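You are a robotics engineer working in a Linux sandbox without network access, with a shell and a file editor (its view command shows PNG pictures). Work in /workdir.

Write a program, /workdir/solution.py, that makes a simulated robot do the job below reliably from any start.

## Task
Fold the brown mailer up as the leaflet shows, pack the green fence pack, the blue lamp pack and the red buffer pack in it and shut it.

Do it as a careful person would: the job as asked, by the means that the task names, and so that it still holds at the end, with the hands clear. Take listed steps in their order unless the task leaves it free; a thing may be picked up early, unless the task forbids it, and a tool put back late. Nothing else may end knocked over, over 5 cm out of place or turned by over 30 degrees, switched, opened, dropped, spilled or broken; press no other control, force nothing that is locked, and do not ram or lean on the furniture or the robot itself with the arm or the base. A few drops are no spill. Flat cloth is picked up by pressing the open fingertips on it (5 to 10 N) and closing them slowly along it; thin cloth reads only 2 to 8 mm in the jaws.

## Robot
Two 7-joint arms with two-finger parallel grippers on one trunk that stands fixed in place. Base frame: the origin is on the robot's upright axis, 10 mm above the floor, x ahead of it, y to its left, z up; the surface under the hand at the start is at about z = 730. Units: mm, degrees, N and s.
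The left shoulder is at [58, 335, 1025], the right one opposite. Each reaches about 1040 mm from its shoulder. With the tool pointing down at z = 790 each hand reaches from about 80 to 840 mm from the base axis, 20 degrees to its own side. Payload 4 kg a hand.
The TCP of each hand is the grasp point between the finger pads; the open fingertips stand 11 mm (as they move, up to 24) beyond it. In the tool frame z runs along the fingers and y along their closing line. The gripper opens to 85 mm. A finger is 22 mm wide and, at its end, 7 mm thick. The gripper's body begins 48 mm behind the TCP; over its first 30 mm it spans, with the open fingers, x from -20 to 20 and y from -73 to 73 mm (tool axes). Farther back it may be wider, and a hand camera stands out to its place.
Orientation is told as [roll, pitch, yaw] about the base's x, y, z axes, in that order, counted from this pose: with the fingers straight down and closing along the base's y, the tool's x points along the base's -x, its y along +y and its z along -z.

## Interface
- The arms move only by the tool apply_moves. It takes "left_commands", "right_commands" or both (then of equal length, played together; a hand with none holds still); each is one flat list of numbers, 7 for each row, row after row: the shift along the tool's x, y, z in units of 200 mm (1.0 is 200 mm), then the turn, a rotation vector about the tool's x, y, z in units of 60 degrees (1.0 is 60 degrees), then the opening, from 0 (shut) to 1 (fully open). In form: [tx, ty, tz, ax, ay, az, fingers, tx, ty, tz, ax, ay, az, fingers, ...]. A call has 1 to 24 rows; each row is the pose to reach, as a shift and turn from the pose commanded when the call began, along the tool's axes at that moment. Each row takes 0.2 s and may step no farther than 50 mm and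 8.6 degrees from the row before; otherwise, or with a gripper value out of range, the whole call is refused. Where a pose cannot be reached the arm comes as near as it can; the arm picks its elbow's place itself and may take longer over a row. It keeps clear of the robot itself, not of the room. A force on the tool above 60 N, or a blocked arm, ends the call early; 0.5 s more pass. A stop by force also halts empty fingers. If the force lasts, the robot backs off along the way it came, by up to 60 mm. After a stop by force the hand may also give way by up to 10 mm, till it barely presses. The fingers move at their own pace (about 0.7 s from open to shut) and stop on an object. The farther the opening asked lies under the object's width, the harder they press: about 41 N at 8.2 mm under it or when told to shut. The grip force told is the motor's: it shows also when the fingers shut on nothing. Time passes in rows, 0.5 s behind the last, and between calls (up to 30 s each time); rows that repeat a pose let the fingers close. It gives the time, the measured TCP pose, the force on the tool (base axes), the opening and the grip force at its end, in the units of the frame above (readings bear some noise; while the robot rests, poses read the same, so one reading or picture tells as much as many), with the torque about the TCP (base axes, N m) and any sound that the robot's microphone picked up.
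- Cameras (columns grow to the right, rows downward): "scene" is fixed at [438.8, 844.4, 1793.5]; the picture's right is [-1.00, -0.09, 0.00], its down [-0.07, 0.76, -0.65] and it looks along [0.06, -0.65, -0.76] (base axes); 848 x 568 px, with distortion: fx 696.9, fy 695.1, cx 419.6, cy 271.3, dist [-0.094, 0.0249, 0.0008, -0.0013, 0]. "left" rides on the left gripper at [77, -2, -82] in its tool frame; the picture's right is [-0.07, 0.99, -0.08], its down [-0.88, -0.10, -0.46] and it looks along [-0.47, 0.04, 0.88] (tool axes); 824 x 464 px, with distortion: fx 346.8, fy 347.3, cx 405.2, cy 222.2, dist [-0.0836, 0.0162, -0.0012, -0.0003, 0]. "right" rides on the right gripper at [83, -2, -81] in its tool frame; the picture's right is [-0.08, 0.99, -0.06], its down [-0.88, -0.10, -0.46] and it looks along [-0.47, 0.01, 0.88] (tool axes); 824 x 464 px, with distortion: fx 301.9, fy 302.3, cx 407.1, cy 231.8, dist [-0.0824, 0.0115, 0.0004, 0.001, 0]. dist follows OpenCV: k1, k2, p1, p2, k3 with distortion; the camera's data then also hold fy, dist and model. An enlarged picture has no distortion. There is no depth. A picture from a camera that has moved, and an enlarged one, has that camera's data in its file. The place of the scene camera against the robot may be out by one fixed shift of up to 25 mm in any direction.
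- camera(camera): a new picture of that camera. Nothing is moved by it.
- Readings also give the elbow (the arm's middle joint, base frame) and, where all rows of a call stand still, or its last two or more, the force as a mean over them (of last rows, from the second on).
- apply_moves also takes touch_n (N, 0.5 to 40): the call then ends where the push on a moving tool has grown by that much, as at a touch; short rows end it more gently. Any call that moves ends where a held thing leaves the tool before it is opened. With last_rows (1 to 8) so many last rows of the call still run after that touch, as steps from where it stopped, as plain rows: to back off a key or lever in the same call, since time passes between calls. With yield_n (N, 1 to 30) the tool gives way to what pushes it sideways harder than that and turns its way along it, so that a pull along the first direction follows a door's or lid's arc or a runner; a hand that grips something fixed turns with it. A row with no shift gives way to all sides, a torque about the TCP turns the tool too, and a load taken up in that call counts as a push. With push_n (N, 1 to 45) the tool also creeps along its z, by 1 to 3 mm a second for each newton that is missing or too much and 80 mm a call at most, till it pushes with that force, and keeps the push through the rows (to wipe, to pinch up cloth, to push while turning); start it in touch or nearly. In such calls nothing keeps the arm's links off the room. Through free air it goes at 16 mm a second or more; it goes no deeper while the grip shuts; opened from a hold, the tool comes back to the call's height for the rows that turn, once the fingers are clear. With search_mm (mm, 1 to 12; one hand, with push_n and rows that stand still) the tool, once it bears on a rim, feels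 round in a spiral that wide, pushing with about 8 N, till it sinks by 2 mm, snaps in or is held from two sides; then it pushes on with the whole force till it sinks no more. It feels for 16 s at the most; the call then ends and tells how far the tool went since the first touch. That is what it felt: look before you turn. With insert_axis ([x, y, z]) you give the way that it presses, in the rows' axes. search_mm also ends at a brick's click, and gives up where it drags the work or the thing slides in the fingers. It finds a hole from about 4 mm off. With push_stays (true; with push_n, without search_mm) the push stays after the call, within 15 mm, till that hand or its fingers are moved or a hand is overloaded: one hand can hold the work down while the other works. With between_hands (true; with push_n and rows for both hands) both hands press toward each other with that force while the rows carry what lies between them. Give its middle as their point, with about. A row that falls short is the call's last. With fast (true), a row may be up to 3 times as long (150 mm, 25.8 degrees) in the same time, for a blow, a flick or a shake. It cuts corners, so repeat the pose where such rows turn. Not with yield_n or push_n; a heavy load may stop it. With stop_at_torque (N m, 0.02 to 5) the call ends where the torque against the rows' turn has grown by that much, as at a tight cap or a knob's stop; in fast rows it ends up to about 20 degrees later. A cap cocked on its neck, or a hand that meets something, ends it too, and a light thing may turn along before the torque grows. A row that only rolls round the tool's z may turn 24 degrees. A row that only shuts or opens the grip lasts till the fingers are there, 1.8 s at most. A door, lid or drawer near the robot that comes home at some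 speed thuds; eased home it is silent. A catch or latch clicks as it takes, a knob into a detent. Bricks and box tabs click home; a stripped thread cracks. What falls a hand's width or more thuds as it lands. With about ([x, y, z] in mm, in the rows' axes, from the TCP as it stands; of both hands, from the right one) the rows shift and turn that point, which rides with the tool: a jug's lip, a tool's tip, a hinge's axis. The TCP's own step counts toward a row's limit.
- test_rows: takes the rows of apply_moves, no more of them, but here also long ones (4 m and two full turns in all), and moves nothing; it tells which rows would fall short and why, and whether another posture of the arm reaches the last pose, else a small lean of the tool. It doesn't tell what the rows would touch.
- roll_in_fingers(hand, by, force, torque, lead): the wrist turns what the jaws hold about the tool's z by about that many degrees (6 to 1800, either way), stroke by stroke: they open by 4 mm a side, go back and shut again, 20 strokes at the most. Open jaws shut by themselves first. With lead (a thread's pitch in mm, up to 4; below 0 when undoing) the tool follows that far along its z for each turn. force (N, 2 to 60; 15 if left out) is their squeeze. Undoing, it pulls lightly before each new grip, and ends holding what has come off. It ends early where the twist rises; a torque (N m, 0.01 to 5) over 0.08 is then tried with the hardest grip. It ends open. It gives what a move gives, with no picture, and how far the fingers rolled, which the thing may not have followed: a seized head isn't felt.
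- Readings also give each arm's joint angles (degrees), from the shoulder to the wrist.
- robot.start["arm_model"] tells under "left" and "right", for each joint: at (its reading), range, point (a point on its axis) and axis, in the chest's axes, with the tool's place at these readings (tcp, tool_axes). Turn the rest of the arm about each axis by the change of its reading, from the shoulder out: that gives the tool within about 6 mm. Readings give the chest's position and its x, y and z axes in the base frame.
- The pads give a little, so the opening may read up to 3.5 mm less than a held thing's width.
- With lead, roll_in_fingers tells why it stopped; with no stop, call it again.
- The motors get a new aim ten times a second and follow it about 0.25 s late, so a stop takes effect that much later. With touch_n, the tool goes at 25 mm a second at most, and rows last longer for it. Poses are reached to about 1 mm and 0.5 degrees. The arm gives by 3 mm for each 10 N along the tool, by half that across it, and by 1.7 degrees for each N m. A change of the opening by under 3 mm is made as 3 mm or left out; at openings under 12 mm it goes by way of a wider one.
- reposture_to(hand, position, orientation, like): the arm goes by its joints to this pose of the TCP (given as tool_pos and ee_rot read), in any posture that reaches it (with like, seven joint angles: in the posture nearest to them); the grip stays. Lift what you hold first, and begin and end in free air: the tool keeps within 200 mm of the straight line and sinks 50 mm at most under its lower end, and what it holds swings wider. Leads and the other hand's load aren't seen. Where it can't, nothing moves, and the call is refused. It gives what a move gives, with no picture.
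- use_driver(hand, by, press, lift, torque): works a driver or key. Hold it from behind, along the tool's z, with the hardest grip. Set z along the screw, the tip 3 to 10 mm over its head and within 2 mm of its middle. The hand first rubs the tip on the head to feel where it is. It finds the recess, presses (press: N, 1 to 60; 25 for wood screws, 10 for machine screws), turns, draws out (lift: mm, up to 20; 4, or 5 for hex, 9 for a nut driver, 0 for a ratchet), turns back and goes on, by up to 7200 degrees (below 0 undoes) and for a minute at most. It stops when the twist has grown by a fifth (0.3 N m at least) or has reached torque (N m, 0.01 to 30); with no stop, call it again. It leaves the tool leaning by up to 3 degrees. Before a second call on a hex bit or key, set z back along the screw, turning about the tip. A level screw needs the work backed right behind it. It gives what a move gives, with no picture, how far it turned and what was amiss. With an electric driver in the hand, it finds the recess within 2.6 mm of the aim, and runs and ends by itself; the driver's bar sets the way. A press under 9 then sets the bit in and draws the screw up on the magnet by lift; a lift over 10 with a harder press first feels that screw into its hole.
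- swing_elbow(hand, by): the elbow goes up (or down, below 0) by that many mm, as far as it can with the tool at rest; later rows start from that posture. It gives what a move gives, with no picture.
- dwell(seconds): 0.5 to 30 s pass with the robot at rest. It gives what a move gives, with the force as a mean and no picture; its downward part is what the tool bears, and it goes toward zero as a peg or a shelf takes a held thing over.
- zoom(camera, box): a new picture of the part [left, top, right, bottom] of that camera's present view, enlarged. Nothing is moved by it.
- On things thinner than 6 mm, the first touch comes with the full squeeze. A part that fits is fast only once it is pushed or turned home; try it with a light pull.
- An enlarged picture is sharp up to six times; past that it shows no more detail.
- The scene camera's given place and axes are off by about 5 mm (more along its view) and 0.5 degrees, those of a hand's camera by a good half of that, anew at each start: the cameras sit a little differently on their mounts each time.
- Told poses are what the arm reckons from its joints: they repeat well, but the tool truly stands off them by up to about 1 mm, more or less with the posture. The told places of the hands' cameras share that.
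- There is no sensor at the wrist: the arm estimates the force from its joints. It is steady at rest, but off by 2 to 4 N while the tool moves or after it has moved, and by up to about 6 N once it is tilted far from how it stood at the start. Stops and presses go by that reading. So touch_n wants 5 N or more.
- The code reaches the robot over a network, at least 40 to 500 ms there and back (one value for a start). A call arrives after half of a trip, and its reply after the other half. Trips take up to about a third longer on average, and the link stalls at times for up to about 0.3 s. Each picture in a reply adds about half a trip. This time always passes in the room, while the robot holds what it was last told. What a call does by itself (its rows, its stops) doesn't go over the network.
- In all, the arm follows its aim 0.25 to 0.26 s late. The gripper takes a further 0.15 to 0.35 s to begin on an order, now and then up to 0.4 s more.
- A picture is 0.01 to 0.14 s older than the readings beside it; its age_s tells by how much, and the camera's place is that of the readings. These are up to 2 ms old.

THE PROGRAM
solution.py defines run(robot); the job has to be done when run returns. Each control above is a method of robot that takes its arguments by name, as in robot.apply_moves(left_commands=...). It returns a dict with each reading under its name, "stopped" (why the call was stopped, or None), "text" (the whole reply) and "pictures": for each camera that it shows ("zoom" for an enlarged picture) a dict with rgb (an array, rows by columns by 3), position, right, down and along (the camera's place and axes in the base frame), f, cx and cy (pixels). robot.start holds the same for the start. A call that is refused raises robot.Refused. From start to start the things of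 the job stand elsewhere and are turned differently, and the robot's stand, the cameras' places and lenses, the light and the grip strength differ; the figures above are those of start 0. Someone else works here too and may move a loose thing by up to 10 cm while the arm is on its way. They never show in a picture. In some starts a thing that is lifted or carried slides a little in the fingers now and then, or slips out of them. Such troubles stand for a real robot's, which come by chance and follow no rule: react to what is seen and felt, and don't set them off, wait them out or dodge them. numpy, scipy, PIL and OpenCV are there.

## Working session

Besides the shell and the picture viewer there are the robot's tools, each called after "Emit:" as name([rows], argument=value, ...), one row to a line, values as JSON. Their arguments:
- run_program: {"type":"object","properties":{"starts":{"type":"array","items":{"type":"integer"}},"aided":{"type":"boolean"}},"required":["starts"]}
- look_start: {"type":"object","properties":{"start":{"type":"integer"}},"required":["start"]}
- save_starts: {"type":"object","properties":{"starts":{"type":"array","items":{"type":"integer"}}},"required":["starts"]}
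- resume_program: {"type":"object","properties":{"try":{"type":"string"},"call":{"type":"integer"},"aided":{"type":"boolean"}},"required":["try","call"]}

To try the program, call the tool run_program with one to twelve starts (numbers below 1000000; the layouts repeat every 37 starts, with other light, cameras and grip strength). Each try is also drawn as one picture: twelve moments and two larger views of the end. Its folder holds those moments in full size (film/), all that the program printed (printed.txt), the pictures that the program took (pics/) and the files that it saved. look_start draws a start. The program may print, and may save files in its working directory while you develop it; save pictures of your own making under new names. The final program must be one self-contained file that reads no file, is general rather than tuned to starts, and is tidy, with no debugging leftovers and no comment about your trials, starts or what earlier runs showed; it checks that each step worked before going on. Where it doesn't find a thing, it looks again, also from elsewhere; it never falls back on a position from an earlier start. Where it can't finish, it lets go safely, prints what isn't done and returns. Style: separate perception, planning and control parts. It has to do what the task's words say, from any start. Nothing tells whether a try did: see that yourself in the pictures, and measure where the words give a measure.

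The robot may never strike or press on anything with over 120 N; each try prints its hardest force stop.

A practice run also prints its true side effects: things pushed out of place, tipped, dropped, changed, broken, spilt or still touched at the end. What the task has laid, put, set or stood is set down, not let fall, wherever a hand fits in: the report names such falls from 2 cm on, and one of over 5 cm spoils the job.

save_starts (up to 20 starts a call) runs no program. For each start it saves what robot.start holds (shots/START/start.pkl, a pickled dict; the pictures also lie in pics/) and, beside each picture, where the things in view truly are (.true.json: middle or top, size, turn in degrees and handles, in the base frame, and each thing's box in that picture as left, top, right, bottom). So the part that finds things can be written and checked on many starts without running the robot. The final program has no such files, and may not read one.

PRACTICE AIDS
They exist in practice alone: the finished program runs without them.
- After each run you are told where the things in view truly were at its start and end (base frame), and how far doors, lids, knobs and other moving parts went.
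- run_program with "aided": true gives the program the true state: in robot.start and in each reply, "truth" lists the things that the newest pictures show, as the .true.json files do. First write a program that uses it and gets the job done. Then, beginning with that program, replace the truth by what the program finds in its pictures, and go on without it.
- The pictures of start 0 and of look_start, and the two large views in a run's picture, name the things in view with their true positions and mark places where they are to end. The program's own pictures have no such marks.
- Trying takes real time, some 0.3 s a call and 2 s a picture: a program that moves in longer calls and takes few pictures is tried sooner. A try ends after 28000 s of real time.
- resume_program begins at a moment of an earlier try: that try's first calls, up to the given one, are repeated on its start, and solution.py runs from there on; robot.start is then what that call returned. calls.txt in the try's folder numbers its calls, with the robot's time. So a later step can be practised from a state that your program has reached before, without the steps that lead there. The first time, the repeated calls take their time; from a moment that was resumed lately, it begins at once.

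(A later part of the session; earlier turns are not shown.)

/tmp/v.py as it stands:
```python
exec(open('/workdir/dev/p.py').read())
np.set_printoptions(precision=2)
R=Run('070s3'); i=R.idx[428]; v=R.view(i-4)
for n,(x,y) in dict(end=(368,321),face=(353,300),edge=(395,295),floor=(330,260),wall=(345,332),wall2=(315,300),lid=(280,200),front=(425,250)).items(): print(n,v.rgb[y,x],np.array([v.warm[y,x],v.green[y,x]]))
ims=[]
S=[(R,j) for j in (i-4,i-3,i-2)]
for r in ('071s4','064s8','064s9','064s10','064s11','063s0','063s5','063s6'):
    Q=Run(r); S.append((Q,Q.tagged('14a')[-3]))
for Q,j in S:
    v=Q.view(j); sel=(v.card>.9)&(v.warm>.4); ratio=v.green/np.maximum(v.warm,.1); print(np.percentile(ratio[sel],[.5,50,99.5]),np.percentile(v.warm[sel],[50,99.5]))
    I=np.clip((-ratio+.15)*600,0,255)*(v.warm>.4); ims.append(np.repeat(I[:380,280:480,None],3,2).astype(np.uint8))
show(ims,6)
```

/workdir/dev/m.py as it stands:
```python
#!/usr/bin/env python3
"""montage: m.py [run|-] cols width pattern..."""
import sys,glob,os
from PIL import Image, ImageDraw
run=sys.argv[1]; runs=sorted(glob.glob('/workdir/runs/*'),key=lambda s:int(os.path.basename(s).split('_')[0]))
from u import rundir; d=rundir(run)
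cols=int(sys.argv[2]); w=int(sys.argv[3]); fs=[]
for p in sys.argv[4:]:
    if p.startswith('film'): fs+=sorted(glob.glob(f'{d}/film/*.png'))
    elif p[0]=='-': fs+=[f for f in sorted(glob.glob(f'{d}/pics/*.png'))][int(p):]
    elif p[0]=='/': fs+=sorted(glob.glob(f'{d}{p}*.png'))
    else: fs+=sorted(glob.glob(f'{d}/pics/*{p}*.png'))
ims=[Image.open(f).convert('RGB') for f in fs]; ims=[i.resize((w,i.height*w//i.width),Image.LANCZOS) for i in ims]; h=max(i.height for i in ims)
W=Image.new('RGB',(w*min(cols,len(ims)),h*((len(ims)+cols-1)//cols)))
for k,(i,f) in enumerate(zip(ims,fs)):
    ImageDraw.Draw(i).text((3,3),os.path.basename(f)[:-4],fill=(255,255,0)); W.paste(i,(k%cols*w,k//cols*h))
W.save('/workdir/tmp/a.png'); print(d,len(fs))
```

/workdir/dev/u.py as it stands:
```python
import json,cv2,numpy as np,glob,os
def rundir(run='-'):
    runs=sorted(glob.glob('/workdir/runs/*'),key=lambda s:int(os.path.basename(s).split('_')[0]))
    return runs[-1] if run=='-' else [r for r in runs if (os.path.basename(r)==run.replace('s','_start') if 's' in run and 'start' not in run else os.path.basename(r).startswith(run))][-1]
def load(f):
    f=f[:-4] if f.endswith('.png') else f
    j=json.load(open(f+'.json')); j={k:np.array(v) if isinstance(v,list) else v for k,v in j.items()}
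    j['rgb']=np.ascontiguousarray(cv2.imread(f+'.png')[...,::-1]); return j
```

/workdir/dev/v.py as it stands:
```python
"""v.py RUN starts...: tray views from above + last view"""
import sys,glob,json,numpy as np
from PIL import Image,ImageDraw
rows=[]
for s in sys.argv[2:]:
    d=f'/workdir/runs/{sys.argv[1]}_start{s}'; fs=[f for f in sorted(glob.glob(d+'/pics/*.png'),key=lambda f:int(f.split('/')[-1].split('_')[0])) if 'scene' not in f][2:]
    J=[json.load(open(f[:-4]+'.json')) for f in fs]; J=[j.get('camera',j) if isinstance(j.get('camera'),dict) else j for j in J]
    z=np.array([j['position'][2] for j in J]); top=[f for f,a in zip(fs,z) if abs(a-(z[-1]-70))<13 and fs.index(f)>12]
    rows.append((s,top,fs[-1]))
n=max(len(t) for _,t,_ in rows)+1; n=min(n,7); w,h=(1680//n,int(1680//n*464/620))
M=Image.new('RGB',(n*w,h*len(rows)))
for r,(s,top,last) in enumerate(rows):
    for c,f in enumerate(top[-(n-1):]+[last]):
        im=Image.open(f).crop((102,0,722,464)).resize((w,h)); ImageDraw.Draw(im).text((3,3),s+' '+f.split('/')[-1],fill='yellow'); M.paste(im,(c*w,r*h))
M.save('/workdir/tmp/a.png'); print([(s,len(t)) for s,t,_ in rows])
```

Emit:
run_program(starts=[26,27,28,29,30,31])

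```text
start 26: the program ran to its end; ended at 861 s after 381 calls; force stops 0; side effects: none; picture: runs/087_start26/film.png
truly, at the start (base frame, mm): brown mailer middle [605.0, -34.0, 750.0], turned -91.0 degrees; green fence pack middle [412.0, -400.0, 757.0], turned -82.0 degrees; brown mailer inside top [609.0, -34.0, 751.0], turned -91.0 degrees; blue lamp pack middle [628.0, 285.0, 756.0], turned -107.0 degrees; red buffer pack middle [491.0, 295.0, 756.0], turned -133.0 degrees; brown mailer left inner wall middle [609.0, 177.0, 750.0], turned to 0.0 degrees (shut 90.0, open 0.0); brown mailer left front ear middle [512.0, 91.0, 750.0], turned to -0.0 degrees (shut 90.0, open 0.0); brown mailer left wall top middle [609.0, 139.0, 750.0], turned to 0.0 degrees (shut 90.0, open 0.0); brown mailer right front ear middle [508.0, -155.0, 750.0], turned to -0.0 degrees (shut 90.0, open 0.0); brown mailer left outer wall middle [608.0, 100.0, 750.0], turned to -0.0 degrees (shut 90.0, open 0.0); brown mailer front wall middle [509.0, -32.0, 750.0], turned to 0.0 degrees (shut 90.0, open 0.0); brown mailer right outer wall middle [603.0, -168.0, 750.0], turned to -0.0 degrees (shut 90.0, open 0.0); brown mailer right wall top middle [602.0, -207.0, 750.0], turned to 0.0 degrees (shut 90.0, open 0.0); blue plug middle [704.0, 321.0, 755.0], turned 46.0 degrees; brown mailer right inner wall middle [601.0, -245.0, 750.0], turned to 0.0 degrees (shut 90.0, open 0.0); brown mailer left back ear middle [703.0, 87.0, 750.0], turned to 0.0 degrees (shut 90.0, open 0.0)
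truly, at the end (base frame, mm): brown mailer right wall top middle [539.0, -115.0, 820.0], turned to 92.0 degrees (shut 90.0, open 0.0); brown mailer left wall top middle [530.0, 76.0, 820.0], turned to 93.5 degrees (shut 90.0, open 0.0); brown mailer right outer wall middle [540.0, -118.0, 785.0], turned to 89.6 degrees (shut 90.0, open 0.0); brown mailer left outer wall middle [529.0, 79.0, 785.0], turned to 89.6 degrees (shut 90.0, open 0.0); brown mailer right lid wing middle [540.0, -105.0, 792.0], turned to 92.8 degrees (shut 90.0, open 0.0); brown mailer left lid wing middle [531.0, 66.0, 792.0], turned to 93.3 degrees (shut 90.0, open 0.0); brown mailer right inner wall middle [539.0, -111.0, 785.0], turned to 87.4 degrees (shut 90.0, open 0.0); brown mailer left inner wall middle [530.0, 72.0, 785.0], turned to 85.9 degrees (shut 90.0, open 0.0); brown mailer lid middle [535.0, -20.0, 818.0], turned to 91.1 degrees (shut 90.0, open 0.0); blue plug middle [704.0, 321.0, 755.0], turned 46.0 degrees; brown mailer back wall middle [595.0, -17.0, 785.0], turned to 91.1 degrees (shut 90.0, open 0.0); brown mailer front wall middle [473.0, -23.0, 785.0], turned to 89.3 degrees (shut 90.0, open 0.0); brown mailer tuck flap middle [476.0, -23.0, 784.0], turned to 88.5 degrees (shut 90.0, open 0.0); yellow plug middle [740.0, 375.0, 755.0], turned 73.0 degrees; red plug middle [802.0, 316.0, 755.0], turned 89.0 degrees; green plug middle [823.0, 348.0, 755.0], turned 147.0 degrees
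truly, parts that move: brown mailer left inner wall turns from 90 (shut) to 0 (open) degrees: 0 at the start, 0 to 98.9 on the way, 85.9 at the end; brown mailer left front ear turns from 90 (shut) to 0 (open) degrees: -0 at the start, -16.5 to 150.4 on the way, 89.5 at the end; brown mailer left wall top turns from 90 (shut) to 0 (open) degrees: 0 at the start, 0 to 99.4 on the way, 93.5 at the end; brown mailer right front ear turns from 90 (shut) to 0 (open) degrees: -0 at the start, -16.5 to 153 on the way, 89.5 at the end; brown mailer left outer wall turns from 90 (shut) to 0 (open) degrees: -0 at the start, -0.1 to 90.3 on the way, 89.6 at the end; brown mailer front wall turns from 90 (shut) to 0 (open) degrees: 0 at the start, 0 to 142.5 on the way, 89.3 at the end; brown mailer right outer wall turns from 90 (shut) to 0 (open) degrees: -0 at the start, -0 to 90.3 on the way, 89.6 at the end; brown mailer right wall top turns from 90 (shut) to 0 (open) degrees: 0 at the start, 0 to 99.5 on the way, 92 at the end
find the mailer
fold the front wall up
lift the back wall
fold the back wall up
square the mailer up
fold the left ears in
fold the right ears in
lift the left wall
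lift the right wall
square the mailer up
lock one side wall
lock the other side wall
put the green pack in
put the blue pack in
put the red pack in
fold the tuck flap
fold the left wing
fold the right wing
shut the lid
The mailer is folded, packed and shut.

start 27: the program ran to its end; ended at 801 s after 386 calls; force stops 0; side effects: none; picture: runs/087_start27/film.png
truly, at the start (base frame, mm): brown mailer middle [530.0, -172.0, 744.0], turned -117.0 degrees; green fence pack middle [497.0, 185.0, 751.0], turned -93.0 degrees; brown mailer inside top [534.0, -174.0, 746.0], turned -117.0 degrees; blue lamp pack middle [617.0, 159.0, 751.0], turned -99.0 degrees; red buffer pack middle [382.0, -503.0, 751.0], turned -89.0 degrees; brown mailer right outer wall middle [464.0, -299.0, 744.0], turned to 0.0 degrees (shut 90.0, open 0.0); brown mailer right wall top middle [447.0, -332.0, 744.0], turned to 0.0 degrees (shut 90.0, open 0.0); brown mailer right front ear middle [384.0, -247.0, 744.0], turned to -0.0 degrees (shut 90.0, open 0.0); brown mailer right inner wall middle [430.0, -365.0, 744.0], turned to 0.0 degrees (shut 90.0, open 0.0); brown mailer right back ear middle [552.0, -335.0, 744.0], turned to 0.0 degrees (shut 90.0, open 0.0); brown mailer left front ear middle [508.0, -10.0, 744.0], turned to -0.0 degrees (shut 90.0, open 0.0); brown mailer front wall middle [445.0, -128.0, 744.0], turned to 0.0 degrees (shut 90.0, open 0.0); brown mailer back wall middle [615.0, -217.0, 744.0], turned to -0.0 degrees (shut 90.0, open 0.0); brown mailer right lid wing middle [642.0, -369.0, 744.0], turned to 0.0 degrees (shut 90.0, open 0.0); brown mailer lid middle [699.0, -260.0, 744.0], turned to -0.0 degrees (shut 90.0, open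 0.0); brown mailer left outer wall middle [596.0, -45.0, 744.0], turned to 0.0 degrees (shut 90.0, open 0.0)
truly, at the end (base frame, mm): brown mailer left wall top middle [500.0, -63.0, 812.0], turned to 93.5 degrees (shut 90.0, open 0.0); brown mailer right wall top middle [511.0, -275.0, 812.0], turned to 90.1 degrees (shut 90.0, open 0.0); brown mailer left outer wall middle [500.0, -60.0, 778.0], turned to 89.6 degrees (shut 90.0, open 0.0); brown mailer right outer wall middle [511.0, -279.0, 778.0], turned to 89.6 degrees (shut 90.0, open 0.0); brown mailer left lid wing middle [502.0, -72.0, 785.0], turned to 92.9 degrees (shut 90.0, open 0.0); brown mailer right lid wing middle [512.0, -266.0, 785.0], turned to 93.3 degrees (shut 90.0, open 0.0); brown mailer left inner wall middle [501.0, -67.0, 778.0], turned to 85.9 degrees (shut 90.0, open 0.0); brown mailer right inner wall middle [511.0, -272.0, 779.0], turned to 89.3 degrees (shut 90.0, open 0.0); brown mailer lid middle [506.0, -169.0, 810.0], turned to 91.1 degrees (shut 90.0, open 0.0); brown mailer back wall middle [567.0, -166.0, 778.0], turned to 91.1 degrees (shut 90.0, open 0.0); brown mailer front wall middle [443.0, -172.0, 778.0], turned to 89.2 degrees (shut 90.0, open 0.0); brown mailer tuck flap middle [446.0, -172.0, 777.0], turned to 88.6 degrees (shut 90.0, open 0.0); blue plug middle [692.0, 256.0, 749.0], turned 94.0 degrees; green t-shirt middle [593.0, -687.0, 775.0], its own corners (two of the hem, then the upper outer ends) [[671.0, -697.0, 744.0], [599.0, -692.0, 744.0], [563.0, -581.0, 744.0], [632.0, -773.0, 744.0]], the middle of its top edge [515.0, -649.0, 748.0], 20% lying open; yellow plug middle [744.0, 273.0, 749.0], turned 76.0 degrees; red plug middle [781.0, 247.0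, 749.0], turned -31.0 degrees
truly, parts that move: brown mailer right outer wall turns from 90 (shut) to 0 (open) degrees: 0 at the start, 0 to 90.4 on the way, 89.6 at the end; brown mailer right wall top turns from 90 (shut) to 0 (open) degrees: 0 at the start, 0 to 97.7 on the way, 90.1 at the end; brown mailer right front ear turns from 90 (shut) to 0 (open) degrees: -0 at the start, -13.5 to 150.5 on the way, 89.5 at the end; brown mailer right inner wall turns from 90 (shut) to 0 (open) degrees: 0 at the start, 0 to 99.7 on the way, 89.3 at the end; brown mailer right back ear turns from 90 (shut) to 0 (open) degrees: 0 at the start, -7.6 to 151.4 on the way, 89.6 at the end; brown mailer left front ear turns from 90 (shut) to 0 (open) degrees: -0 at the start, -13.5 to 151.4 on the way, 89.5 at the end; brown mailer front wall turns from 90 (shut) to 0 (open) degrees: 0 at the start, 0 to 141.5 on the way, 89.2 at the end; brown mailer back wall turns from 90 (shut) to 0 (open) degrees: -0 at the start, -0 to 139.7 on the way, 91.1 at the end
find the mailer
fold the front wall up
lift the back wall
fold the back wall up
square the mailer up
fold the left ears in
fold the right ears in
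lift the left wall
lift the right wall
square the mailer up
lock one side wall
lock the other side wall
put the green pack in
put the blue pack in
put the red pack in
fold the tuck flap
fold the left wing
fold the right wing
shut the lid
The mailer is folded, packed and shut.

start 28: the program ran to its end; ended at 833 s after 380 calls; force stops 0; side effects: none; picture: runs/087_start28/film.png
truly, at the start (base frame, mm): brown mailer middle [567.0, 44.0, 748.0], turned -94.0 degrees; green fence pack middle [475.0, -337.0, 755.0], turned -72.0 degrees; brown mailer inside top [572.0, 44.0, 749.0], turned -94.0 degrees; blue lamp pack middle [507.0, 390.0, 754.0], turned -92.0 degrees; red buffer pack middle [628.0, 390.0, 754.0], turned -84.0 degrees; brown mailer left inner wall middle [584.0, 268.0, 748.0], turned to 0.0 degrees (shut 90.0, open 0.0); brown mailer left wall top middle [581.0, 229.0, 748.0], turned to 0.0 degrees (shut 90.0, open 0.0); brown mailer right wall top middle [553.0, -141.0, 748.0], turned to 0.0 degrees (shut 90.0, open 0.0); brown mailer right outer wall middle [556.0, -102.0, 748.0], turned to 0.0 degrees (shut 90.0, open 0.0); brown mailer left outer wall middle [578.0, 190.0, 748.0], turned to 0.0 degrees (shut 90.0, open 0.0); brown mailer right inner wall middle [551.0, -180.0, 748.0], turned to 0.0 degrees (shut 90.0, open 0.0); brown mailer right front ear middle [456.0, -85.0, 748.0], turned to -0.0 degrees (shut 90.0, open 0.0); brown mailer left front ear middle [476.0, 188.0, 748.0], turned to -0.0 degrees (shut 90.0, open 0.0); brown mailer right back ear middle [658.0, -100.0, 748.0], turned to 0.0 degrees (shut 90.0, open 0.0); brown mailer left back ear middle [679.0, 173.0, 748.0], turned to 0.0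 degrees (shut 90.0, open 0.0); blue plug middle [717.0, 412.0, 753.0], turned 72.0 degrees
truly, at the end (base frame, mm): brown mailer middle [510.0, 25.0, 748.0], turned -84.0 degrees; green fence pack middle [513.0, -17.0, 758.0], turned -84.0 degrees; brown mailer right wall top middle [521.0, -82.0, 819.0], turned to 92.0 degrees (shut 90.0, open 0.0); brown mailer left wall top middle [498.0, 131.0, 819.0], turned to 93.5 degrees (shut 90.0, open 0.0); brown mailer right lid wing middle [517.0, -73.0, 804.0], turned to 93.2 degrees (shut 90.0, open 0.0); brown mailer left lid wing middle [496.0, 121.0, 804.0], turned to 93.4 degrees (shut 90.0, open 0.0); brown mailer right outer wall middle [521.0, -85.0, 784.0], turned to 89.6 degrees (shut 90.0, open 0.0); brown mailer left outer wall middle [498.0, 135.0, 784.0], turned to 89.6 degrees (shut 90.0, open 0.0); brown mailer lid middle [511.0, 25.0, 830.0], turned to 79.5 degrees (shut 90.0, open 0.0); brown mailer tuck flap middle [446.0, 18.0, 809.0], turned to 98.5 degrees (shut 90.0, open 0.0); brown mailer back wall middle [576.0, 32.0, 784.0], turned to 91.0 degrees (shut 90.0, open 0.0); brown mailer front wall middle [443.0, 18.0, 783.0], turned to 89.6 degrees (shut 90.0, open 0.0); blue plug middle [717.0, 412.0, 753.0], turned 72.0 degrees; red plug middle [790.0, 439.0, 753.0], turned 80.0 degrees; yellow plug middle [761.0, 479.0, 753.0], turned 115.0 degrees; green t-shirt middle [679.0, -517.0, 778.0], its own corners (two of the hem, then the upper outer ends) [[758.0, -521.0, 748.0], [685.0, -521.0, 747.0], [642.0, -413.0, 747.0], [724.0, -599.0, 747.0]], the middle of its top edge [599.0, -484.0, 751.0], 20% lying open
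truly, parts that move: brown mailer left inner wall turns from 90 (shut) to 0 (open) degrees: 0 at the start, 0 to 99.7 on the way, 85.9 at the end; brown mailer left wall top turns from 90 (shut) to 0 (open) degrees: 0 at the start, 0 to 99.6 on the way, 93.5 at the end; brown mailer right wall top turns from 90 (shut) to 0 (open) degrees: 0 at the start, 0 to 99.5 on the way, 92 at the end; brown mailer right outer wall turns from 90 (shut) to 0 (open) degrees: 0 at the start, 0 to 90.3 on the way, 89.6 at the end; brown mailer left outer wall turns from 90 (shut) to 0 (open) degrees: 0 at the start, 0 to 90.3 on the way, 89.6 at the end; brown mailer right inner wall turns from 90 (shut) to 0 (open) degrees: 0 at the start, 0 to 100.4 on the way, 87.5 at the end; brown mailer right front ear turns from 90 (shut) to 0 (open) degrees: -0 at the start, -14.2 to 152.1 on the way, 89.6 at the end; brown mailer left front ear turns from 90 (shut) to 0 (open) degrees: -0 at the start, -14.2 to 152 on the way, 89.6 at the end
find the mailer
fold the front wall up
lift the back wall
fold the back wall up
square the mailer up
fold the left ears in
fold the right ears in
lift the left wall
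lift the right wall
square the mailer up
lock one side wall
lock the other side wall
put the green pack in
put the blue pack in
put the red pack in
fold the tuck flap
fold the left wing
fold the right wing
shut the lid
The mailer is folded, packed and shut.

start 29: the program ran to its end; ended at 853 s after 382 calls; force stops 0; side effects: none; picture: runs/087_start29/film.png
truly, at the start (base frame, mm): brown mailer middle [467.0, 8.0, 749.0], turned -53.0 degrees; green fence pack middle [345.0, 392.0, 756.0], turned -86.0 degrees; brown mailer inside top [470.0, 10.0, 751.0], turned -53.0 degrees; blue lamp pack middle [357.0, -321.0, 755.0], turned -63.0 degrees; red buffer pack middle [490.0, 330.0, 755.0], turned -92.0 degrees; blue plug middle [531.0, 475.0, 754.0], turned 84.0 degrees; red plug middle [621.0, 431.0, 754.0], turned 134.0 degrees; yellow plug middle [570.0, 511.0, 754.0], turned 98.0 degrees; brown mailer left lid wing middle [553.0, 226.0, 749.0], turned to 0.0 degrees (shut 90.0, open 0.0); brown mailer right front ear middle [466.0, -155.0, 749.0], turned to -0.0 degrees (shut 90.0, open 0.0); brown mailer front wall middle [387.0, -54.0, 749.0], turned to 0.0 degrees (shut 90.0, open 0.0); brown mailer right outer wall middle [553.0, -106.0, 749.0], turned to -0.0 degrees (shut 90.0, open 0.0); green plug middle [661.0, 473.0, 754.0], turned 163.0 degrees; brown mailer right wall top middle [579.0, -139.0, 749.0], turned to 0.0 degrees (shut 90.0, open 0.0); brown mailer left back ear middle [468.0, 170.0, 749.0], turned to 0.0 degrees (shut 90.0, open 0.0); brown mailer right inner wall middle [604.0, -172.0, 749.0], turned to 0.0 degrees (shut 90.0, open 0.0)
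truly, at the end (base frame, mm): brown mailer right wall top middle [496.0, -107.0, 826.0], turned to 92.7 degrees (shut 90.0, open 0.0); brown mailer left wall top middle [477.0, 93.0, 826.0], turned to 93.3 degrees (shut 90.0, open 0.0); brown mailer right outer wall middle [496.0, -110.0, 788.0], turned to 89.7 degrees (shut 90.0, open 0.0); brown mailer right lid wing middle [496.0, -97.0, 795.0], turned to 93.8 degrees (shut 90.0, open 0.0); brown mailer left outer wall middle [476.0, 97.0, 788.0], turned to 89.7 degrees (shut 90.0, open 0.0); brown mailer left lid wing middle [479.0, 83.0, 795.0], turned to 94.0 degrees (shut 90.0, open 0.0); brown mailer right inner wall middle [495.0, -103.0, 788.0], turned to 86.8 degrees (shut 90.0, open 0.0); brown mailer left inner wall middle [477.0, 90.0, 788.0], turned to 86.1 degrees (shut 90.0, open 0.0); brown mailer lid middle [486.0, -7.0, 824.0], turned to 91.2 degrees (shut 90.0, open 0.0); brown mailer back wall middle [548.0, -1.0, 788.0], turned to 91.0 degrees (shut 90.0, open 0.0); brown mailer front wall middle [424.0, -13.0, 788.0], turned to 89.3 degrees (shut 90.0, open 0.0); brown mailer tuck flap middle [427.0, -12.0, 787.0], turned to 88.5 degrees (shut 90.0, open 0.0); green t-shirt middle [561.0, -494.0, 780.0], its own corners (two of the hem, then the upper outer ends) [[640.0, -494.0, 749.0], [568.0, -498.0, 749.0], [518.0, -393.0, 749.0], [611.0, -574.0, 749.0]], the middle of its top edge [479.0, -466.0, 753.0], 20% lying open; red plug middle [621.0, 431.0, 754.0], turned 134.0 degrees; blue plug middle [531.0, 475.0, 754.0], turned 84.0 degrees; green plug middle [661.0, 473.0, 754.0], turned 163.0 degrees
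truly, parts that move: brown mailer left lid wing turns from 90 (shut) to 0 (open) degrees: 0 at the start, 0 to 158.4 on the way, 94 at the end; brown mailer right front ear turns from 90 (shut) to 0 (open) degrees: -0 at the start, -18 to 150.9 on the way, 89.6 at the end; brown mailer front wall turns from 90 (shut) to 0 (open) degrees: 0 at the start, 0 to 143.2 on the way, 89.3 at the end; brown mailer right outer wall turns from 90 (shut) to 0 (open) degrees: -0 at the start, -0 to 90.3 on the way, 89.7 at the end; brown mailer right wall top turns from 90 (shut) to 0 (open) degrees: 0 at the start, 0 to 99.5 on the way, 92.7 at the end; brown mailer left back ear turns from 90 (shut) to 0 (open) degrees: 0 at the start, -8.4 to 148.8 on the way, 89.6 at the end; brown mailer right inner wall turns from 90 (shut) to 0 (open) degrees: 0 at the start, -0.2 to 99.6 on the way, 86.8 at the end; brown mailer left outer wall turns from 90 (shut) to 0 (open) degrees: 0 at the start, 0 to 90.3 on the way, 89.7 at the end
find the mailer
fold the front wall up
lift the back wall
fold the back wall up
square the mailer up
fold the left ears in
fold the right ears in
lift the left wall
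lift the right wall
square the mailer up
lock one side wall
lock the other side wall
put the green pack in
put the blue pack in
put the red pack in
fold the tuck flap
fold the left wing
fold the right wing
shut the lid
The mailer is folded, packed and shut.

start 30: the program ran to its end; ended at 1027 s after 484 calls; force stops 0; side effects: none; picture: runs/087_start30/film.png
truly, at the start (base frame, mm): brown mailer middle [512.0, -108.0, 738.0], turned -106.0 degrees; green fence pack middle [444.0, 231.0, 745.0], turned -92.0 degrees; brown mailer inside top [516.0, -109.0, 739.0], turned -106.0 degrees; blue lamp pack middle [314.0, -416.0, 744.0], turned -115.0 degrees; red buffer pack middle [550.0, 229.0, 744.0], turned -121.0 degrees; brown mailer left inner wall middle [572.0, 104.0, 738.0], turned to 0.0 degrees (shut 90.0, open 0.0); blue plug middle [614.0, 278.0, 743.0], turned 38.0 degrees; brown mailer left wall top middle [561.0, 67.0, 738.0], turned to 0.0 degrees (shut 90.0, open 0.0); brown mailer left front ear middle [453.0, 46.0, 738.0], turned to -0.0 degrees (shut 90.0, open 0.0); brown mailer right wall top middle [462.0, -283.0, 738.0], turned to 0.0 degrees (shut 90.0, open 0.0); brown mailer right outer wall middle [472.0, -245.0, 738.0], turned to 0.0 degrees (shut 90.0, open 0.0); brown mailer right inner wall middle [451.0, -319.0, 738.0], turned to 0.0 degrees (shut 90.0, open 0.0); brown mailer left outer wall middle [551.0, 30.0, 738.0], turned to 0.0 degrees (shut 90.0, open 0.0); brown mailer right back ear middle [570.0, -262.0, 738.0], turned to 0.0 degrees (shut 90.0, open 0.0); brown mailer right front ear middle [381.0, -208.0, 738.0], turned to -0.0 degrees (shut 90.0, open 0.0); yellow plug middle [692.0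, 296.0, 743.0], turned 26.0 degrees
truly, at the end (base frame, mm): brown mailer left wall top middle [498.0, 71.0, 809.0], turned to 91.1 degrees (shut 90.0, open 0.0); brown mailer right wall top middle [504.0, -137.0, 809.0], turned to 93.0 degrees (shut 90.0, open 0.0); brown mailer left outer wall middle [498.0, 74.0, 773.0], turned to 89.6 degrees (shut 90.0, open 0.0); brown mailer left lid wing middle [499.0, 61.0, 780.0], turned to 93.3 degrees (shut 90.0, open 0.0); brown mailer right outer wall middle [504.0, -140.0, 773.0], turned to 89.6 degrees (shut 90.0, open 0.0); brown mailer left inner wall middle [498.0, 67.0, 774.0], turned to 88.3 degrees (shut 90.0, open 0.0); brown mailer right lid wing middle [505.0, -126.0, 780.0], turned to 94.6 degrees (shut 90.0, open 0.0); brown mailer right inner wall middle [504.0, -133.0, 773.0], turned to 86.4 degrees (shut 90.0, open 0.0); blue plug middle [614.0, 278.0, 743.0], turned 38.0 degrees; brown mailer lid middle [501.0, -33.0, 806.0], turned to 91.0 degrees (shut 90.0, open 0.0); brown mailer back wall middle [564.0, -31.0, 773.0], turned to 91.1 degrees (shut 90.0, open 0.0); yellow plug middle [692.0, 296.0, 743.0], turned 26.0 degrees; brown mailer tuck flap middle [440.0, -34.0, 772.0], turned to 88.6 degrees (shut 90.0, open 0.0); brown mailer front wall middle [437.0, -35.0, 773.0], turned to 89.3 degrees (shut 90.0, open 0.0); red plug middle [747.0, 254.0, 743.0], turned 73.0 degrees; green plug middle [795.0, 266.0, 743.0], turned 138.0 degrees
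truly, parts that move: brown mailer left inner wall turns from 90 (shut) to 0 (open) degrees: 0 at the start, -0.1 to 99.5 on the way, 88.3 at the end; brown mailer left wall top turns from 90 (shut) to 0 (open) degrees: 0 at the start, 0 to 99.5 on the way, 91.1 at the end; brown mailer left front ear turns from 90 (shut) to 0 (open) degrees: -0 at the start, -16.2 to 151.8 on the way, 89.6 at the end; brown mailer right wall top turns from 90 (shut) to 0 (open) degrees: 0 at the start, 0 to 99.4 on the way, 93 at the end; brown mailer right outer wall turns from 90 (shut) to 0 (open) degrees: 0 at the start, 0 to 90.3 on the way, 89.6 at the end; brown mailer right inner wall turns from 90 (shut) to 0 (open) degrees: 0 at the start, 0 to 99.9 on the way, 86.4 at the end; brown mailer left outer wall turns from 90 (shut) to 0 (open) degrees: 0 at the start, 0 to 90.3 on the way, 89.6 at the end; brown mailer right back ear turns from 90 (shut) to 0 (open) degrees: 0 at the start, -7.8 to 151.3 on the way, 89.6 at the end
find the mailer
fold the front wall up
lift the back wall
fold the back wall up
square the mailer up
fold the left ears in
fold the right ears in
lift the left wall
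lift the right wall
square the mailer up
lock one side wall
lock the other side wall
put the green pack in
put the blue pack in
put the red pack in
  interrupted: the left hand does not hold what it should
fold the tuck flap
fold the left wing
fold the right wing
shut the lid
The mailer is folded, packed and shut.

start 31: the program ran to its end; ended at 790 s after 397 calls; force stops 0; side effects: none; picture: runs/087_start31/film.png
truly, at the start (base frame, mm): brown mailer middle [569.0, -61.0, 751.0], turned -60.0 degrees; green fence pack middle [435.0, -444.0, 757.0], turned -87.0 degrees; brown mailer inside top [572.0, -59.0, 752.0], turned -60.0 degrees; blue lamp pack middle [489.0, 274.0, 757.0], turned 60.0 degrees; red buffer pack middle [609.0, 243.0, 757.0], turned 85.0 degrees; brown mailer left wall top middle [477.0, 99.0, 751.0], turned to 0.0 degrees (shut 90.0, open 0.0); brown mailer left inner wall middle [457.0, 133.0, 751.0], turned to 0.0 degrees (shut 90.0, open 0.0); brown mailer left back ear middle [587.0, 102.0, 751.0], turned to 0.0 degrees (shut 90.0, open 0.0); brown mailer left outer wall middle [497.0, 65.0, 751.0], turned to -0.0 degrees (shut 90.0, open 0.0); brown mailer left lid wing middle [675.0, 143.0, 751.0], turned to 0.0 degrees (shut 90.0, open 0.0); brown mailer left front ear middle [419.0, 6.0, 751.0], turned to -0.0 degrees (shut 90.0, open 0.0); brown mailer right front ear middle [551.0, -224.0, 751.0], turned to -0.0 degrees (shut 90.0, open 0.0); brown mailer back wall middle [654.0, -12.0, 751.0], turned to -0.0 degrees (shut 90.0, open 0.0); brown mailer front wall middle [484.0, -110.0, 751.0], turned to 0.0 degrees (shut 90.0, open 0.0); brown mailer right outer wall middle [640.0, -187.0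, 751.0], turned to -0.0 degrees (shut 90.0, open 0.0); brown mailer lid middle [737.0, 36.0, 751.0], turned to -0.0 degrees (shut 90.0, open 0.0)
truly, at the end (base frame, mm): brown mailer left wall top middle [514.0, 72.0, 823.0], turned to 93.0 degrees (shut 90.0, open 0.0); brown mailer right wall top middle [522.0, -137.0, 823.0], turned to 93.0 degrees (shut 90.0, open 0.0); brown mailer left outer wall middle [514.0, 76.0, 787.0], turned to 89.6 degrees (shut 90.0, open 0.0); brown mailer left lid wing middle [516.0, 63.0, 794.0], turned to 93.4 degrees (shut 90.0, open 0.0); brown mailer right outer wall middle [522.0, -141.0, 787.0], turned to 89.6 degrees (shut 90.0, open 0.0); brown mailer right lid wing middle [522.0, -128.0, 794.0], turned to 93.0 degrees (shut 90.0, open 0.0); brown mailer left inner wall middle [514.0, 69.0, 787.0], turned to 86.5 degrees (shut 90.0, open 0.0); brown mailer right inner wall middle [521.0, -133.0, 787.0], turned to 86.4 degrees (shut 90.0, open 0.0); brown mailer lid middle [518.0, -32.0, 821.0], turned to 91.1 degrees (shut 90.0, open 0.0); brown mailer back wall middle [578.0, -30.0, 787.0], turned to 91.0 degrees (shut 90.0, open 0.0); brown mailer front wall middle [456.0, -35.0, 787.0], turned to 89.3 degrees (shut 90.0, open 0.0); brown mailer tuck flap middle [459.0, -34.0, 786.0], turned to 88.5 degrees (shut 90.0, open 0.0); blue plug middle [708.0, 324.0, 756.0], turned 40.0 degrees; yellow plug middle [739.0, 333.0, 756.0], turned 85.0 degrees; red plug middle [759.0, 302.0, 756.0], turned -128.0 degrees; green plug middle [814.0, 325.0, 756.0], turned 152.0 degrees
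truly, parts that move: brown mailer left wall top turns from 90 (shut) to 0 (open) degrees: 0 at the start, 0 to 99.7 on the way, 93 at the end; brown mailer left inner wall turns from 90 (shut) to 0 (open) degrees: 0 at the start, 0 to 100.6 on the way, 86.5 at the end; brown mailer left back ear turns from 90 (shut) to 0 (open) degrees: 0 at the start, -9.2 to 149.9 on the way, 89.6 at the end; brown mailer left outer wall turns from 90 (shut) to 0 (open) degrees: -0 at the start, -0 to 90.3 on the way, 89.6 at the end; brown mailer left lid wing turns from 90 (shut) to 0 (open) degrees: 0 at the start, 0 to 158.4 on the way, 93.4 at the end; brown mailer left front ear turns from 90 (shut) to 0 (open) degrees: -0 at the start, -17.8 to 151.9 on the way, 89.5 at the end; brown mailer right front ear turns from 90 (shut) to 0 (open) degrees: -0 at the start, -17.8 to 150 on the way, 89.5 at the end; brown mailer back wall turns from 90 (shut) to 0 (open) degrees: -0 at the start, -0 to 140.5 on the way, 91 at the end
find the mailer
fold the front wall up
lift the back wall
fold the back wall up
square the mailer up
fold the left ears in
fold the right ears in
lift the left wall
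lift the right wall
square the mailer up
lock one side wall
lock the other side wall
put the green pack in
put the blue pack in
put the red pack in
fold the tuck flap
fold the left wing
fold the right wing
shut the lid
The mailer is folded, packed and shut.
```

```bash
cd /workdir; python3 dev/v.py 087 26 27 28 29 30 31; cp tmp/a.png tmp/b.png; python3 dev/m.py 087s28 2 824 -4 || true; tail -32 runs/087_start28/calls.txt | tr '\n' ';'; echo; tail -32 runs/087_start27/calls.txt | tr '\n' ';'
```

```text
[('26', 3), ('27', 3), ('28', 3), ('29', 3), ('30', 10), ('31', 3)]
/workdir/runs/087_start28 4
349 753.4 s apply_moves;350 764.1 s dwell;351 767.2 s apply_moves;352 768.8 s apply_moves;353 770.0 s apply_moves;354 771.4 s apply_moves;355 773.1 s apply_moves;356 777.5 s apply_moves;357 777.8 s camera;358 778.1 s camera;359 781.6 s reposture_to;360 784.2 s reposture_to;361 788.9 s apply_moves;362 790.0 s apply_moves;363 792.7 s apply_moves;364 796.1 s apply_moves;365 797.6 s apply_moves;366 799.3 s apply_moves;367 801.2 s apply_moves;368 803.1 s apply_moves;369 804.6 s apply_moves;370 805.9 s apply_moves;371 807.4 s apply_moves;372 810.2 s apply_moves;373 821.0 s dwell;374 823.3 s apply_moves;375 826.2 s apply_moves;376 827.1 s apply_moves;377 829.1 s apply_moves;378 832.2 s apply_moves;379 832.4 s camera;380 832.7 s camera;
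355 739.7 s apply_moves;356 740.9 s apply_moves;357 742.0 s apply_moves;358 744.0 s apply_moves;359 745.4 s apply_moves;360 749.0 s apply_moves;361 749.0 s camera;362 749.2 s camera;363 752.3 s reposture_to;364 754.8 s reposture_to;365 759.4 s apply_moves;366 760.3 s apply_moves;367 762.5 s apply_moves;368 765.7 s apply_moves;369 767.0 s apply_moves;370 768.4 s apply_moves;371 770.0 s apply_moves;372 771.6 s apply_moves;373 773.0 s apply_moves;374 774.9 s apply_moves;375 775.6 s apply_moves;376 776.4 s apply_moves;377 777.8 s apply_moves;378 779.6 s apply_moves;379 790.2 s dwell;380 792.4 s apply_moves;381 794.3 s apply_moves;382 795.8 s apply_moves;383 797.4 s apply_moves;384 800.4 s apply_moves;385 800.5 s camera;386 800.6 s camera;
```

View /workdir/tmp/b.png

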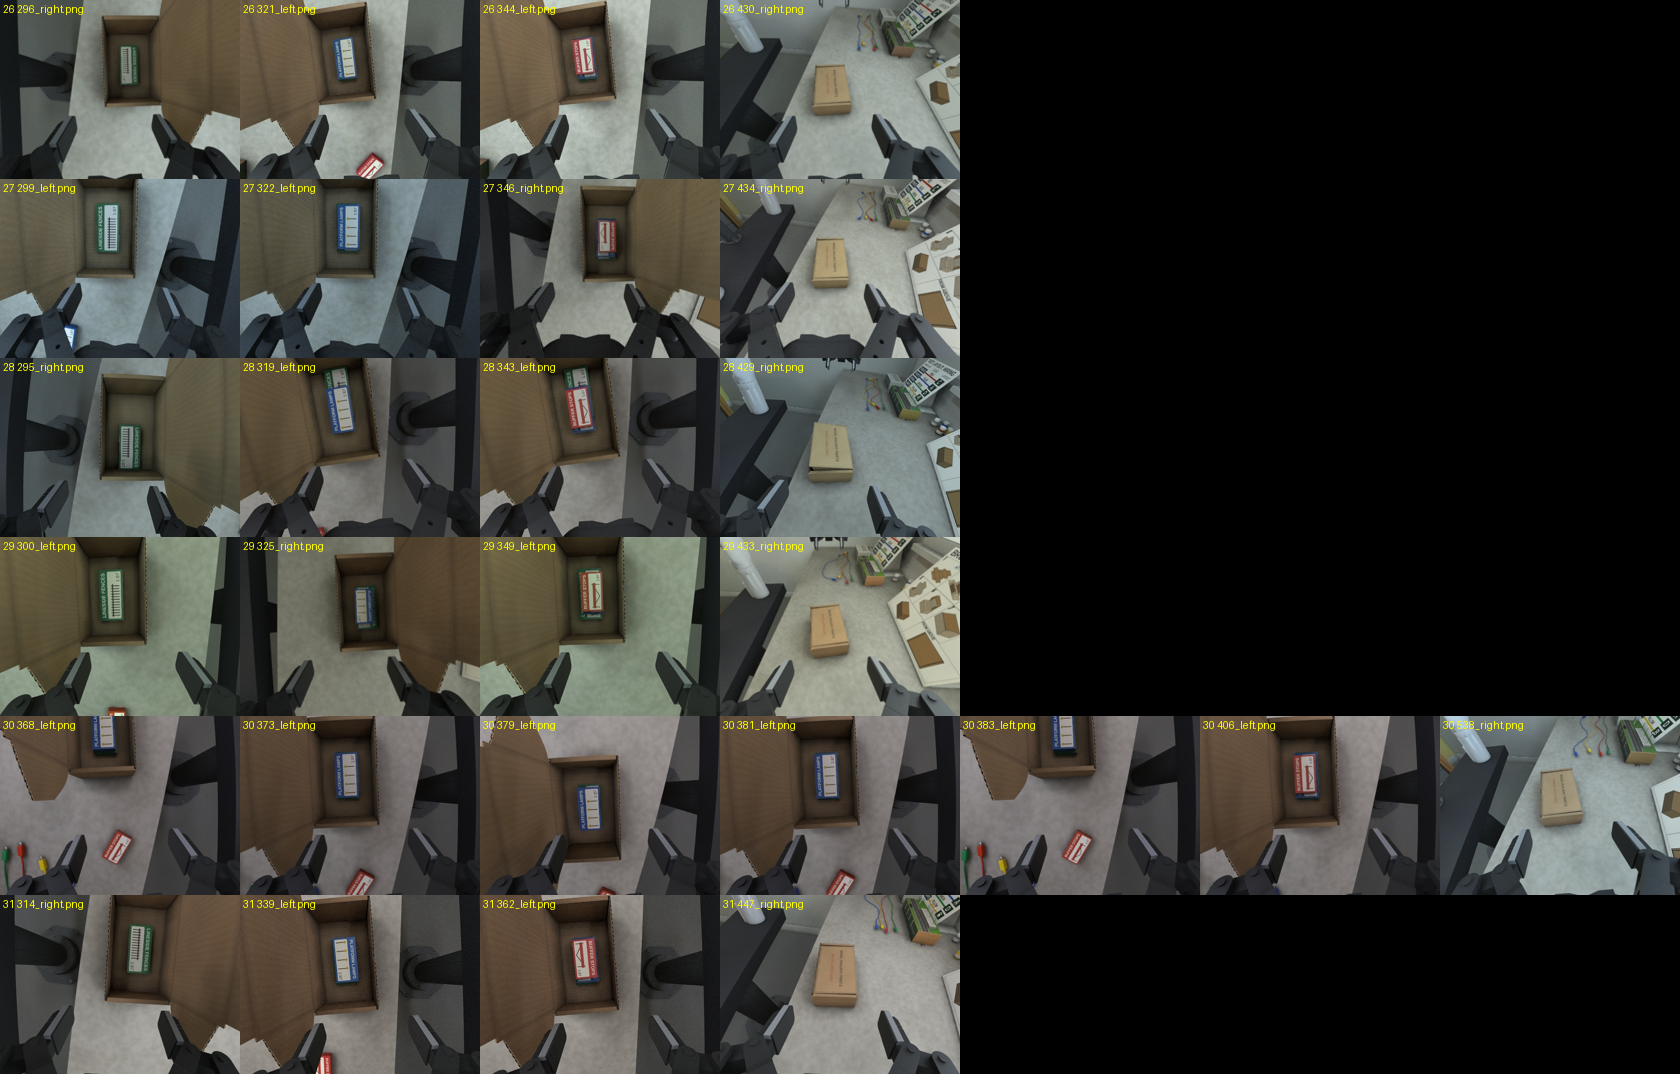

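View /workdir/tmp/a.png

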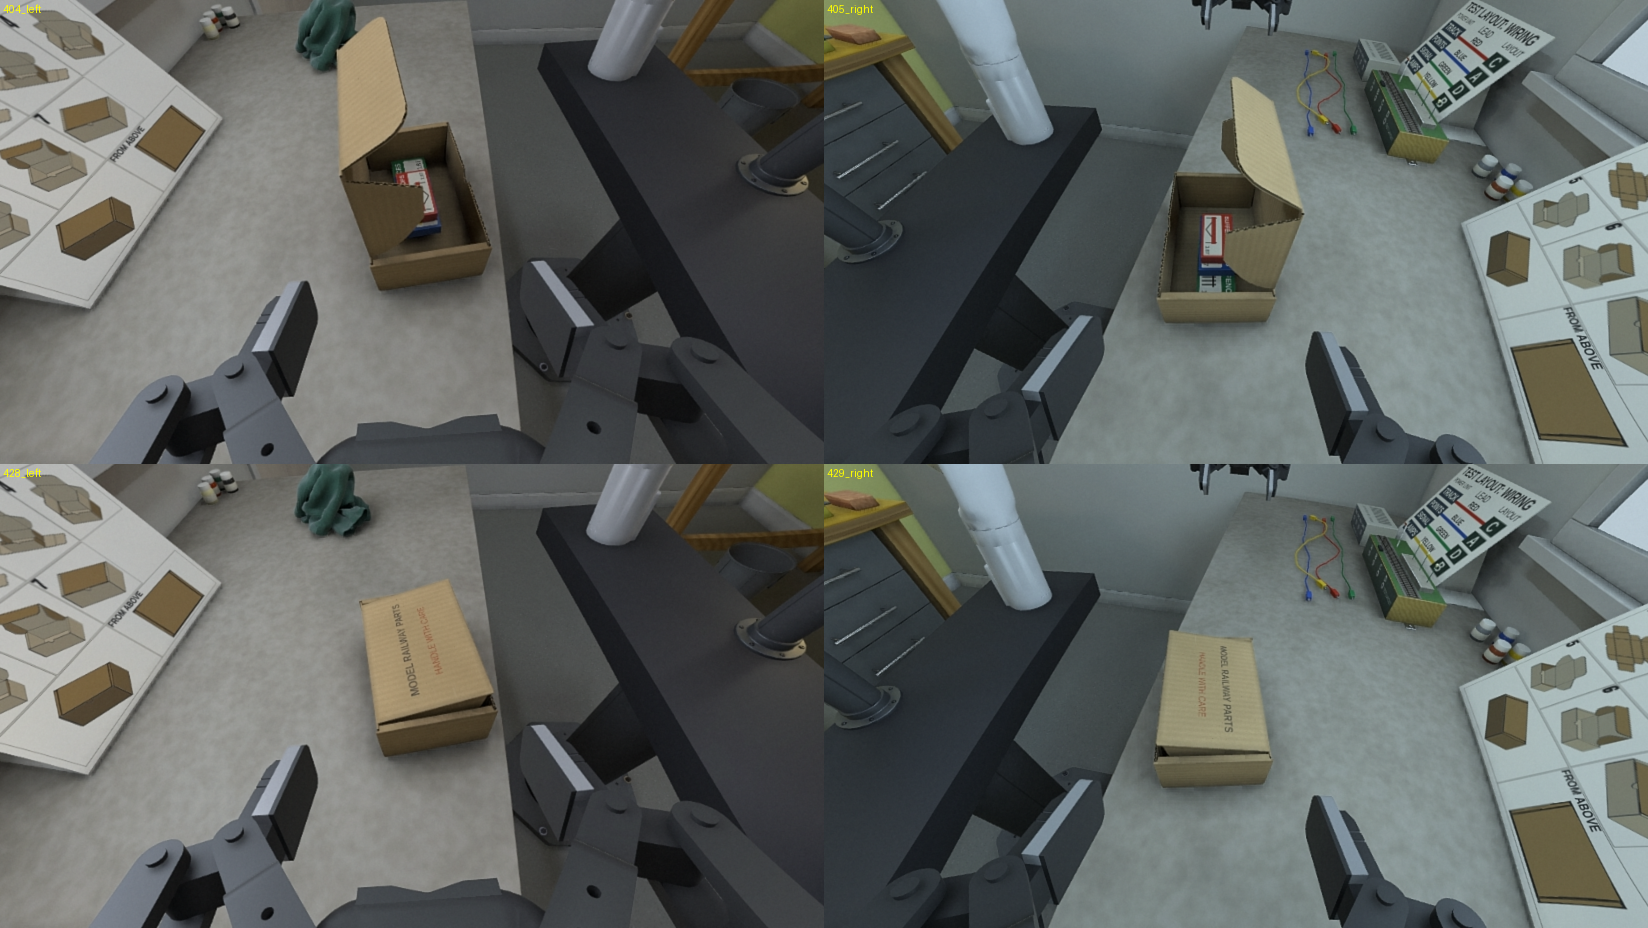

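```bash
cd /workdir && ls runs/087_start28/pics | grep png | awk -F_ '$1>255 && $1<300' | tr '\n' ' '; sed -n '225,252p' runs/087_start28/calls.txt | tr '\n' ';'; cat dev/p.py | head -40; cat dev/mk; python3 dev/m.py 087s28 2 700 '27[0-9]*'
```

```text
270_left.png 271_right.png 273_left.png 274_right.png 279_right.png 295_right.png 297_left.png 298_right.png 225 520.1 s apply_moves;226 521.4 s apply_moves;227 523.4 s apply_moves;228 525.0 s apply_moves;229 528.9 s apply_moves;230 529.1 s camera;231 529.4 s camera;232 531.4 s apply_moves;233 531.6 s camera;234 532.0 s camera;235 533.8 s reposture_to;236 535.1 s reposture_to;237 536.8 s apply_moves;238 537.1 s camera;239 539.0 s apply_moves;240 540.7 s apply_moves;241 541.8 s apply_moves;242 543.2 s apply_moves;243 544.5 s apply_moves;244 545.8 s apply_moves;245 547.1 s apply_moves;246 551.6 s apply_moves;247 554.2 s apply_moves;248 558.5 s apply_moves;249 559.9 s apply_moves;250 561.2 s apply_moves;251 564.7 s apply_moves;252 566.5 s apply_moves;"""offline access to src/ for perception work"""
import sys,glob,pickle,os,json,time
sys.path.insert(0,'/workdir/dev')
import u as _u
from u import load,rundir
exec(''.join(open(f).read() for f in sorted(glob.glob('/workdir/src/*.py'))))
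np.set_printoptions(precision=1,suppress=True,linewidth=200)
if 'Pose' not in globals(): Pose=namedtuple('Pose','p R gap')
def toolof(start,h,pic,gap=85):
    s=pickle.load(open(f'/workdir/shots/{start}/start.pkl','rb')); p0=s['pictures'][h]
    R0=Rotation.from_euler('xyz',s[h+'_ee_rot'],degrees=True).as_matrix()@np.diag([-1.,1,-1]); C0=np.array([p0[k] for k in ('right','down','along')]).T; C=np.array([pic[k] for k in ('right','down','along')]).T
    Q=C@C0.T; return Pose(pic['position']+Q@(np.array(s[h+'_tool_pos'])-p0['position']),Q@R0,gap)
def draw(view,state,scale=1,inner=False):
    I=(view.rgb*(.6+.4*view.clear[...,None])).astype(np.uint8); I=cv2.resize(I,None,fx=scale,fy=scale,interpolation=cv2.INTER_CUBIC)
    if inner:
        for p in visible_edges(view,state,True).pixel: cv2.circle(I,tuple(np.round(((p+.5)*scale-.5)*16).astype(int).tolist()),16,(0,255,255),-1,cv2.LINE_AA,4)
    e=visible_edges(view,state); o=edge_offsets(view,e,3)
    for p,d in zip(e.pixel,o): cv2.circle(I,tuple(np.round(((p+.5)*scale-.5)*16).astype(int).tolist()),18,(0,0,255) if abs(d)<2.5 else (255,0,0),-1,cv2.LINE_AA,4)
    return I
def show(ims,cols=2,f='/workdir/tmp/a.png'):
    ims=list(ims); h=max(i.shape[0] for i in ims); w=max(i.shape[1] for i in ims); ims=[np.pad(i,((0,h-i.shape[0]),(0,w-i.shape[1]),(0,0))) for i in ims]
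    ims+=[0*ims[0]]*(-len(ims)%cols); cv2.imwrite(f,np.vstack([np.hstack(ims[i:i+cols]) for i in range(0,len(ims),cols)])[...,::-1])
def fmt(s,keys): return ' '.join(f'{k}={s[k]:.1f}' for k in keys)
def recs(f):
    o=[]
    if not os.path.exists(f): return o
    with open(f,'rb') as fo:
        while True:
            try: o.append(pickle.load(fo))
            except EOFError: return o
class Run:
    def __init__(s,r):
        s.d=rundir(r); s.vr=recs(s.d+'/views.pkl'); s.obs=recs(s.d+'/obs.pkl'); s.steps=recs(s.d+'/steps.pkl')
        s.files=sorted([f for f in glob.glob(s.d+'/pics/*t.png')],key=lambda f:int(os.path.basename(f).split('_')[0]))[-len(s.vr):]
        s.idx={v[0][0]:i for i,v in enumerate(s.vr)}
    def view(s,i):
        n,h,cast,tool=s.vr[i][0]; assert h in s.files[i]; return View(h,load(s.files[i]),cast,Pose(*tool))
    def views(s,recs): return [s.view(s.idx[r[0]]) for r in recs]
    def tagged(s,tag): return [i for i,v in enumerate(s.vr) if v[1]==tag]
_src=open('/workdir/dev/hook.py').read(); exec(_src[_src.index('_SH='):_src.index('class _Spy')]); exec(_src[_src.index('def _truth'):_src.index('def _trace')])
#!/usr/bin/env python3
"""mk [final] | mk [last=N] [from=RUN:STEP[:ATTEMPT]] [scene=0]"""
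import sys,glob,pickle,re
sys.path.insert(0,'/workdir/dev'); from u import rundir
o=dict(a.split('=') if '=' in a else (a,1) for a in sys.argv[1:])
s='\n\n\n'.join(open(f).read().strip('\n') for f in sorted(glob.glob('/workdir/src/*.py')))+'\n'
if 'final' not in o:
    many=[]
    for one in o['from'].split(',') if 'from' in o else []:
        r,first,*a=one.split(':'); first=int(first); f=open(rundir(r)+'/steps.pkl','rb'); saved=None
        while not saved or (saved['step'],saved['attempt'])!=(first,int(a[0]) if a else 0): saved=pickle.load(f)
        many.append(saved); print(rundir(r).split('/')[-1],'call',saved['call'])
    s+=f"import pickle\n_FIRST,_LAST,_CALL,_SCENE,_SAVED=0,{o.get('last',99)},0,{o.get('scene',1)},None\n_MANY=pickle.loads({pickle.dumps(many)!r})\n_OPT={o!r}\n"+open('/workdir/dev/hook.py').read()
open('/workdir/solution.py','w').write(s); exec(compile(s,'solution.py','exec'),{})
/workdir/runs/087_start28 5
```

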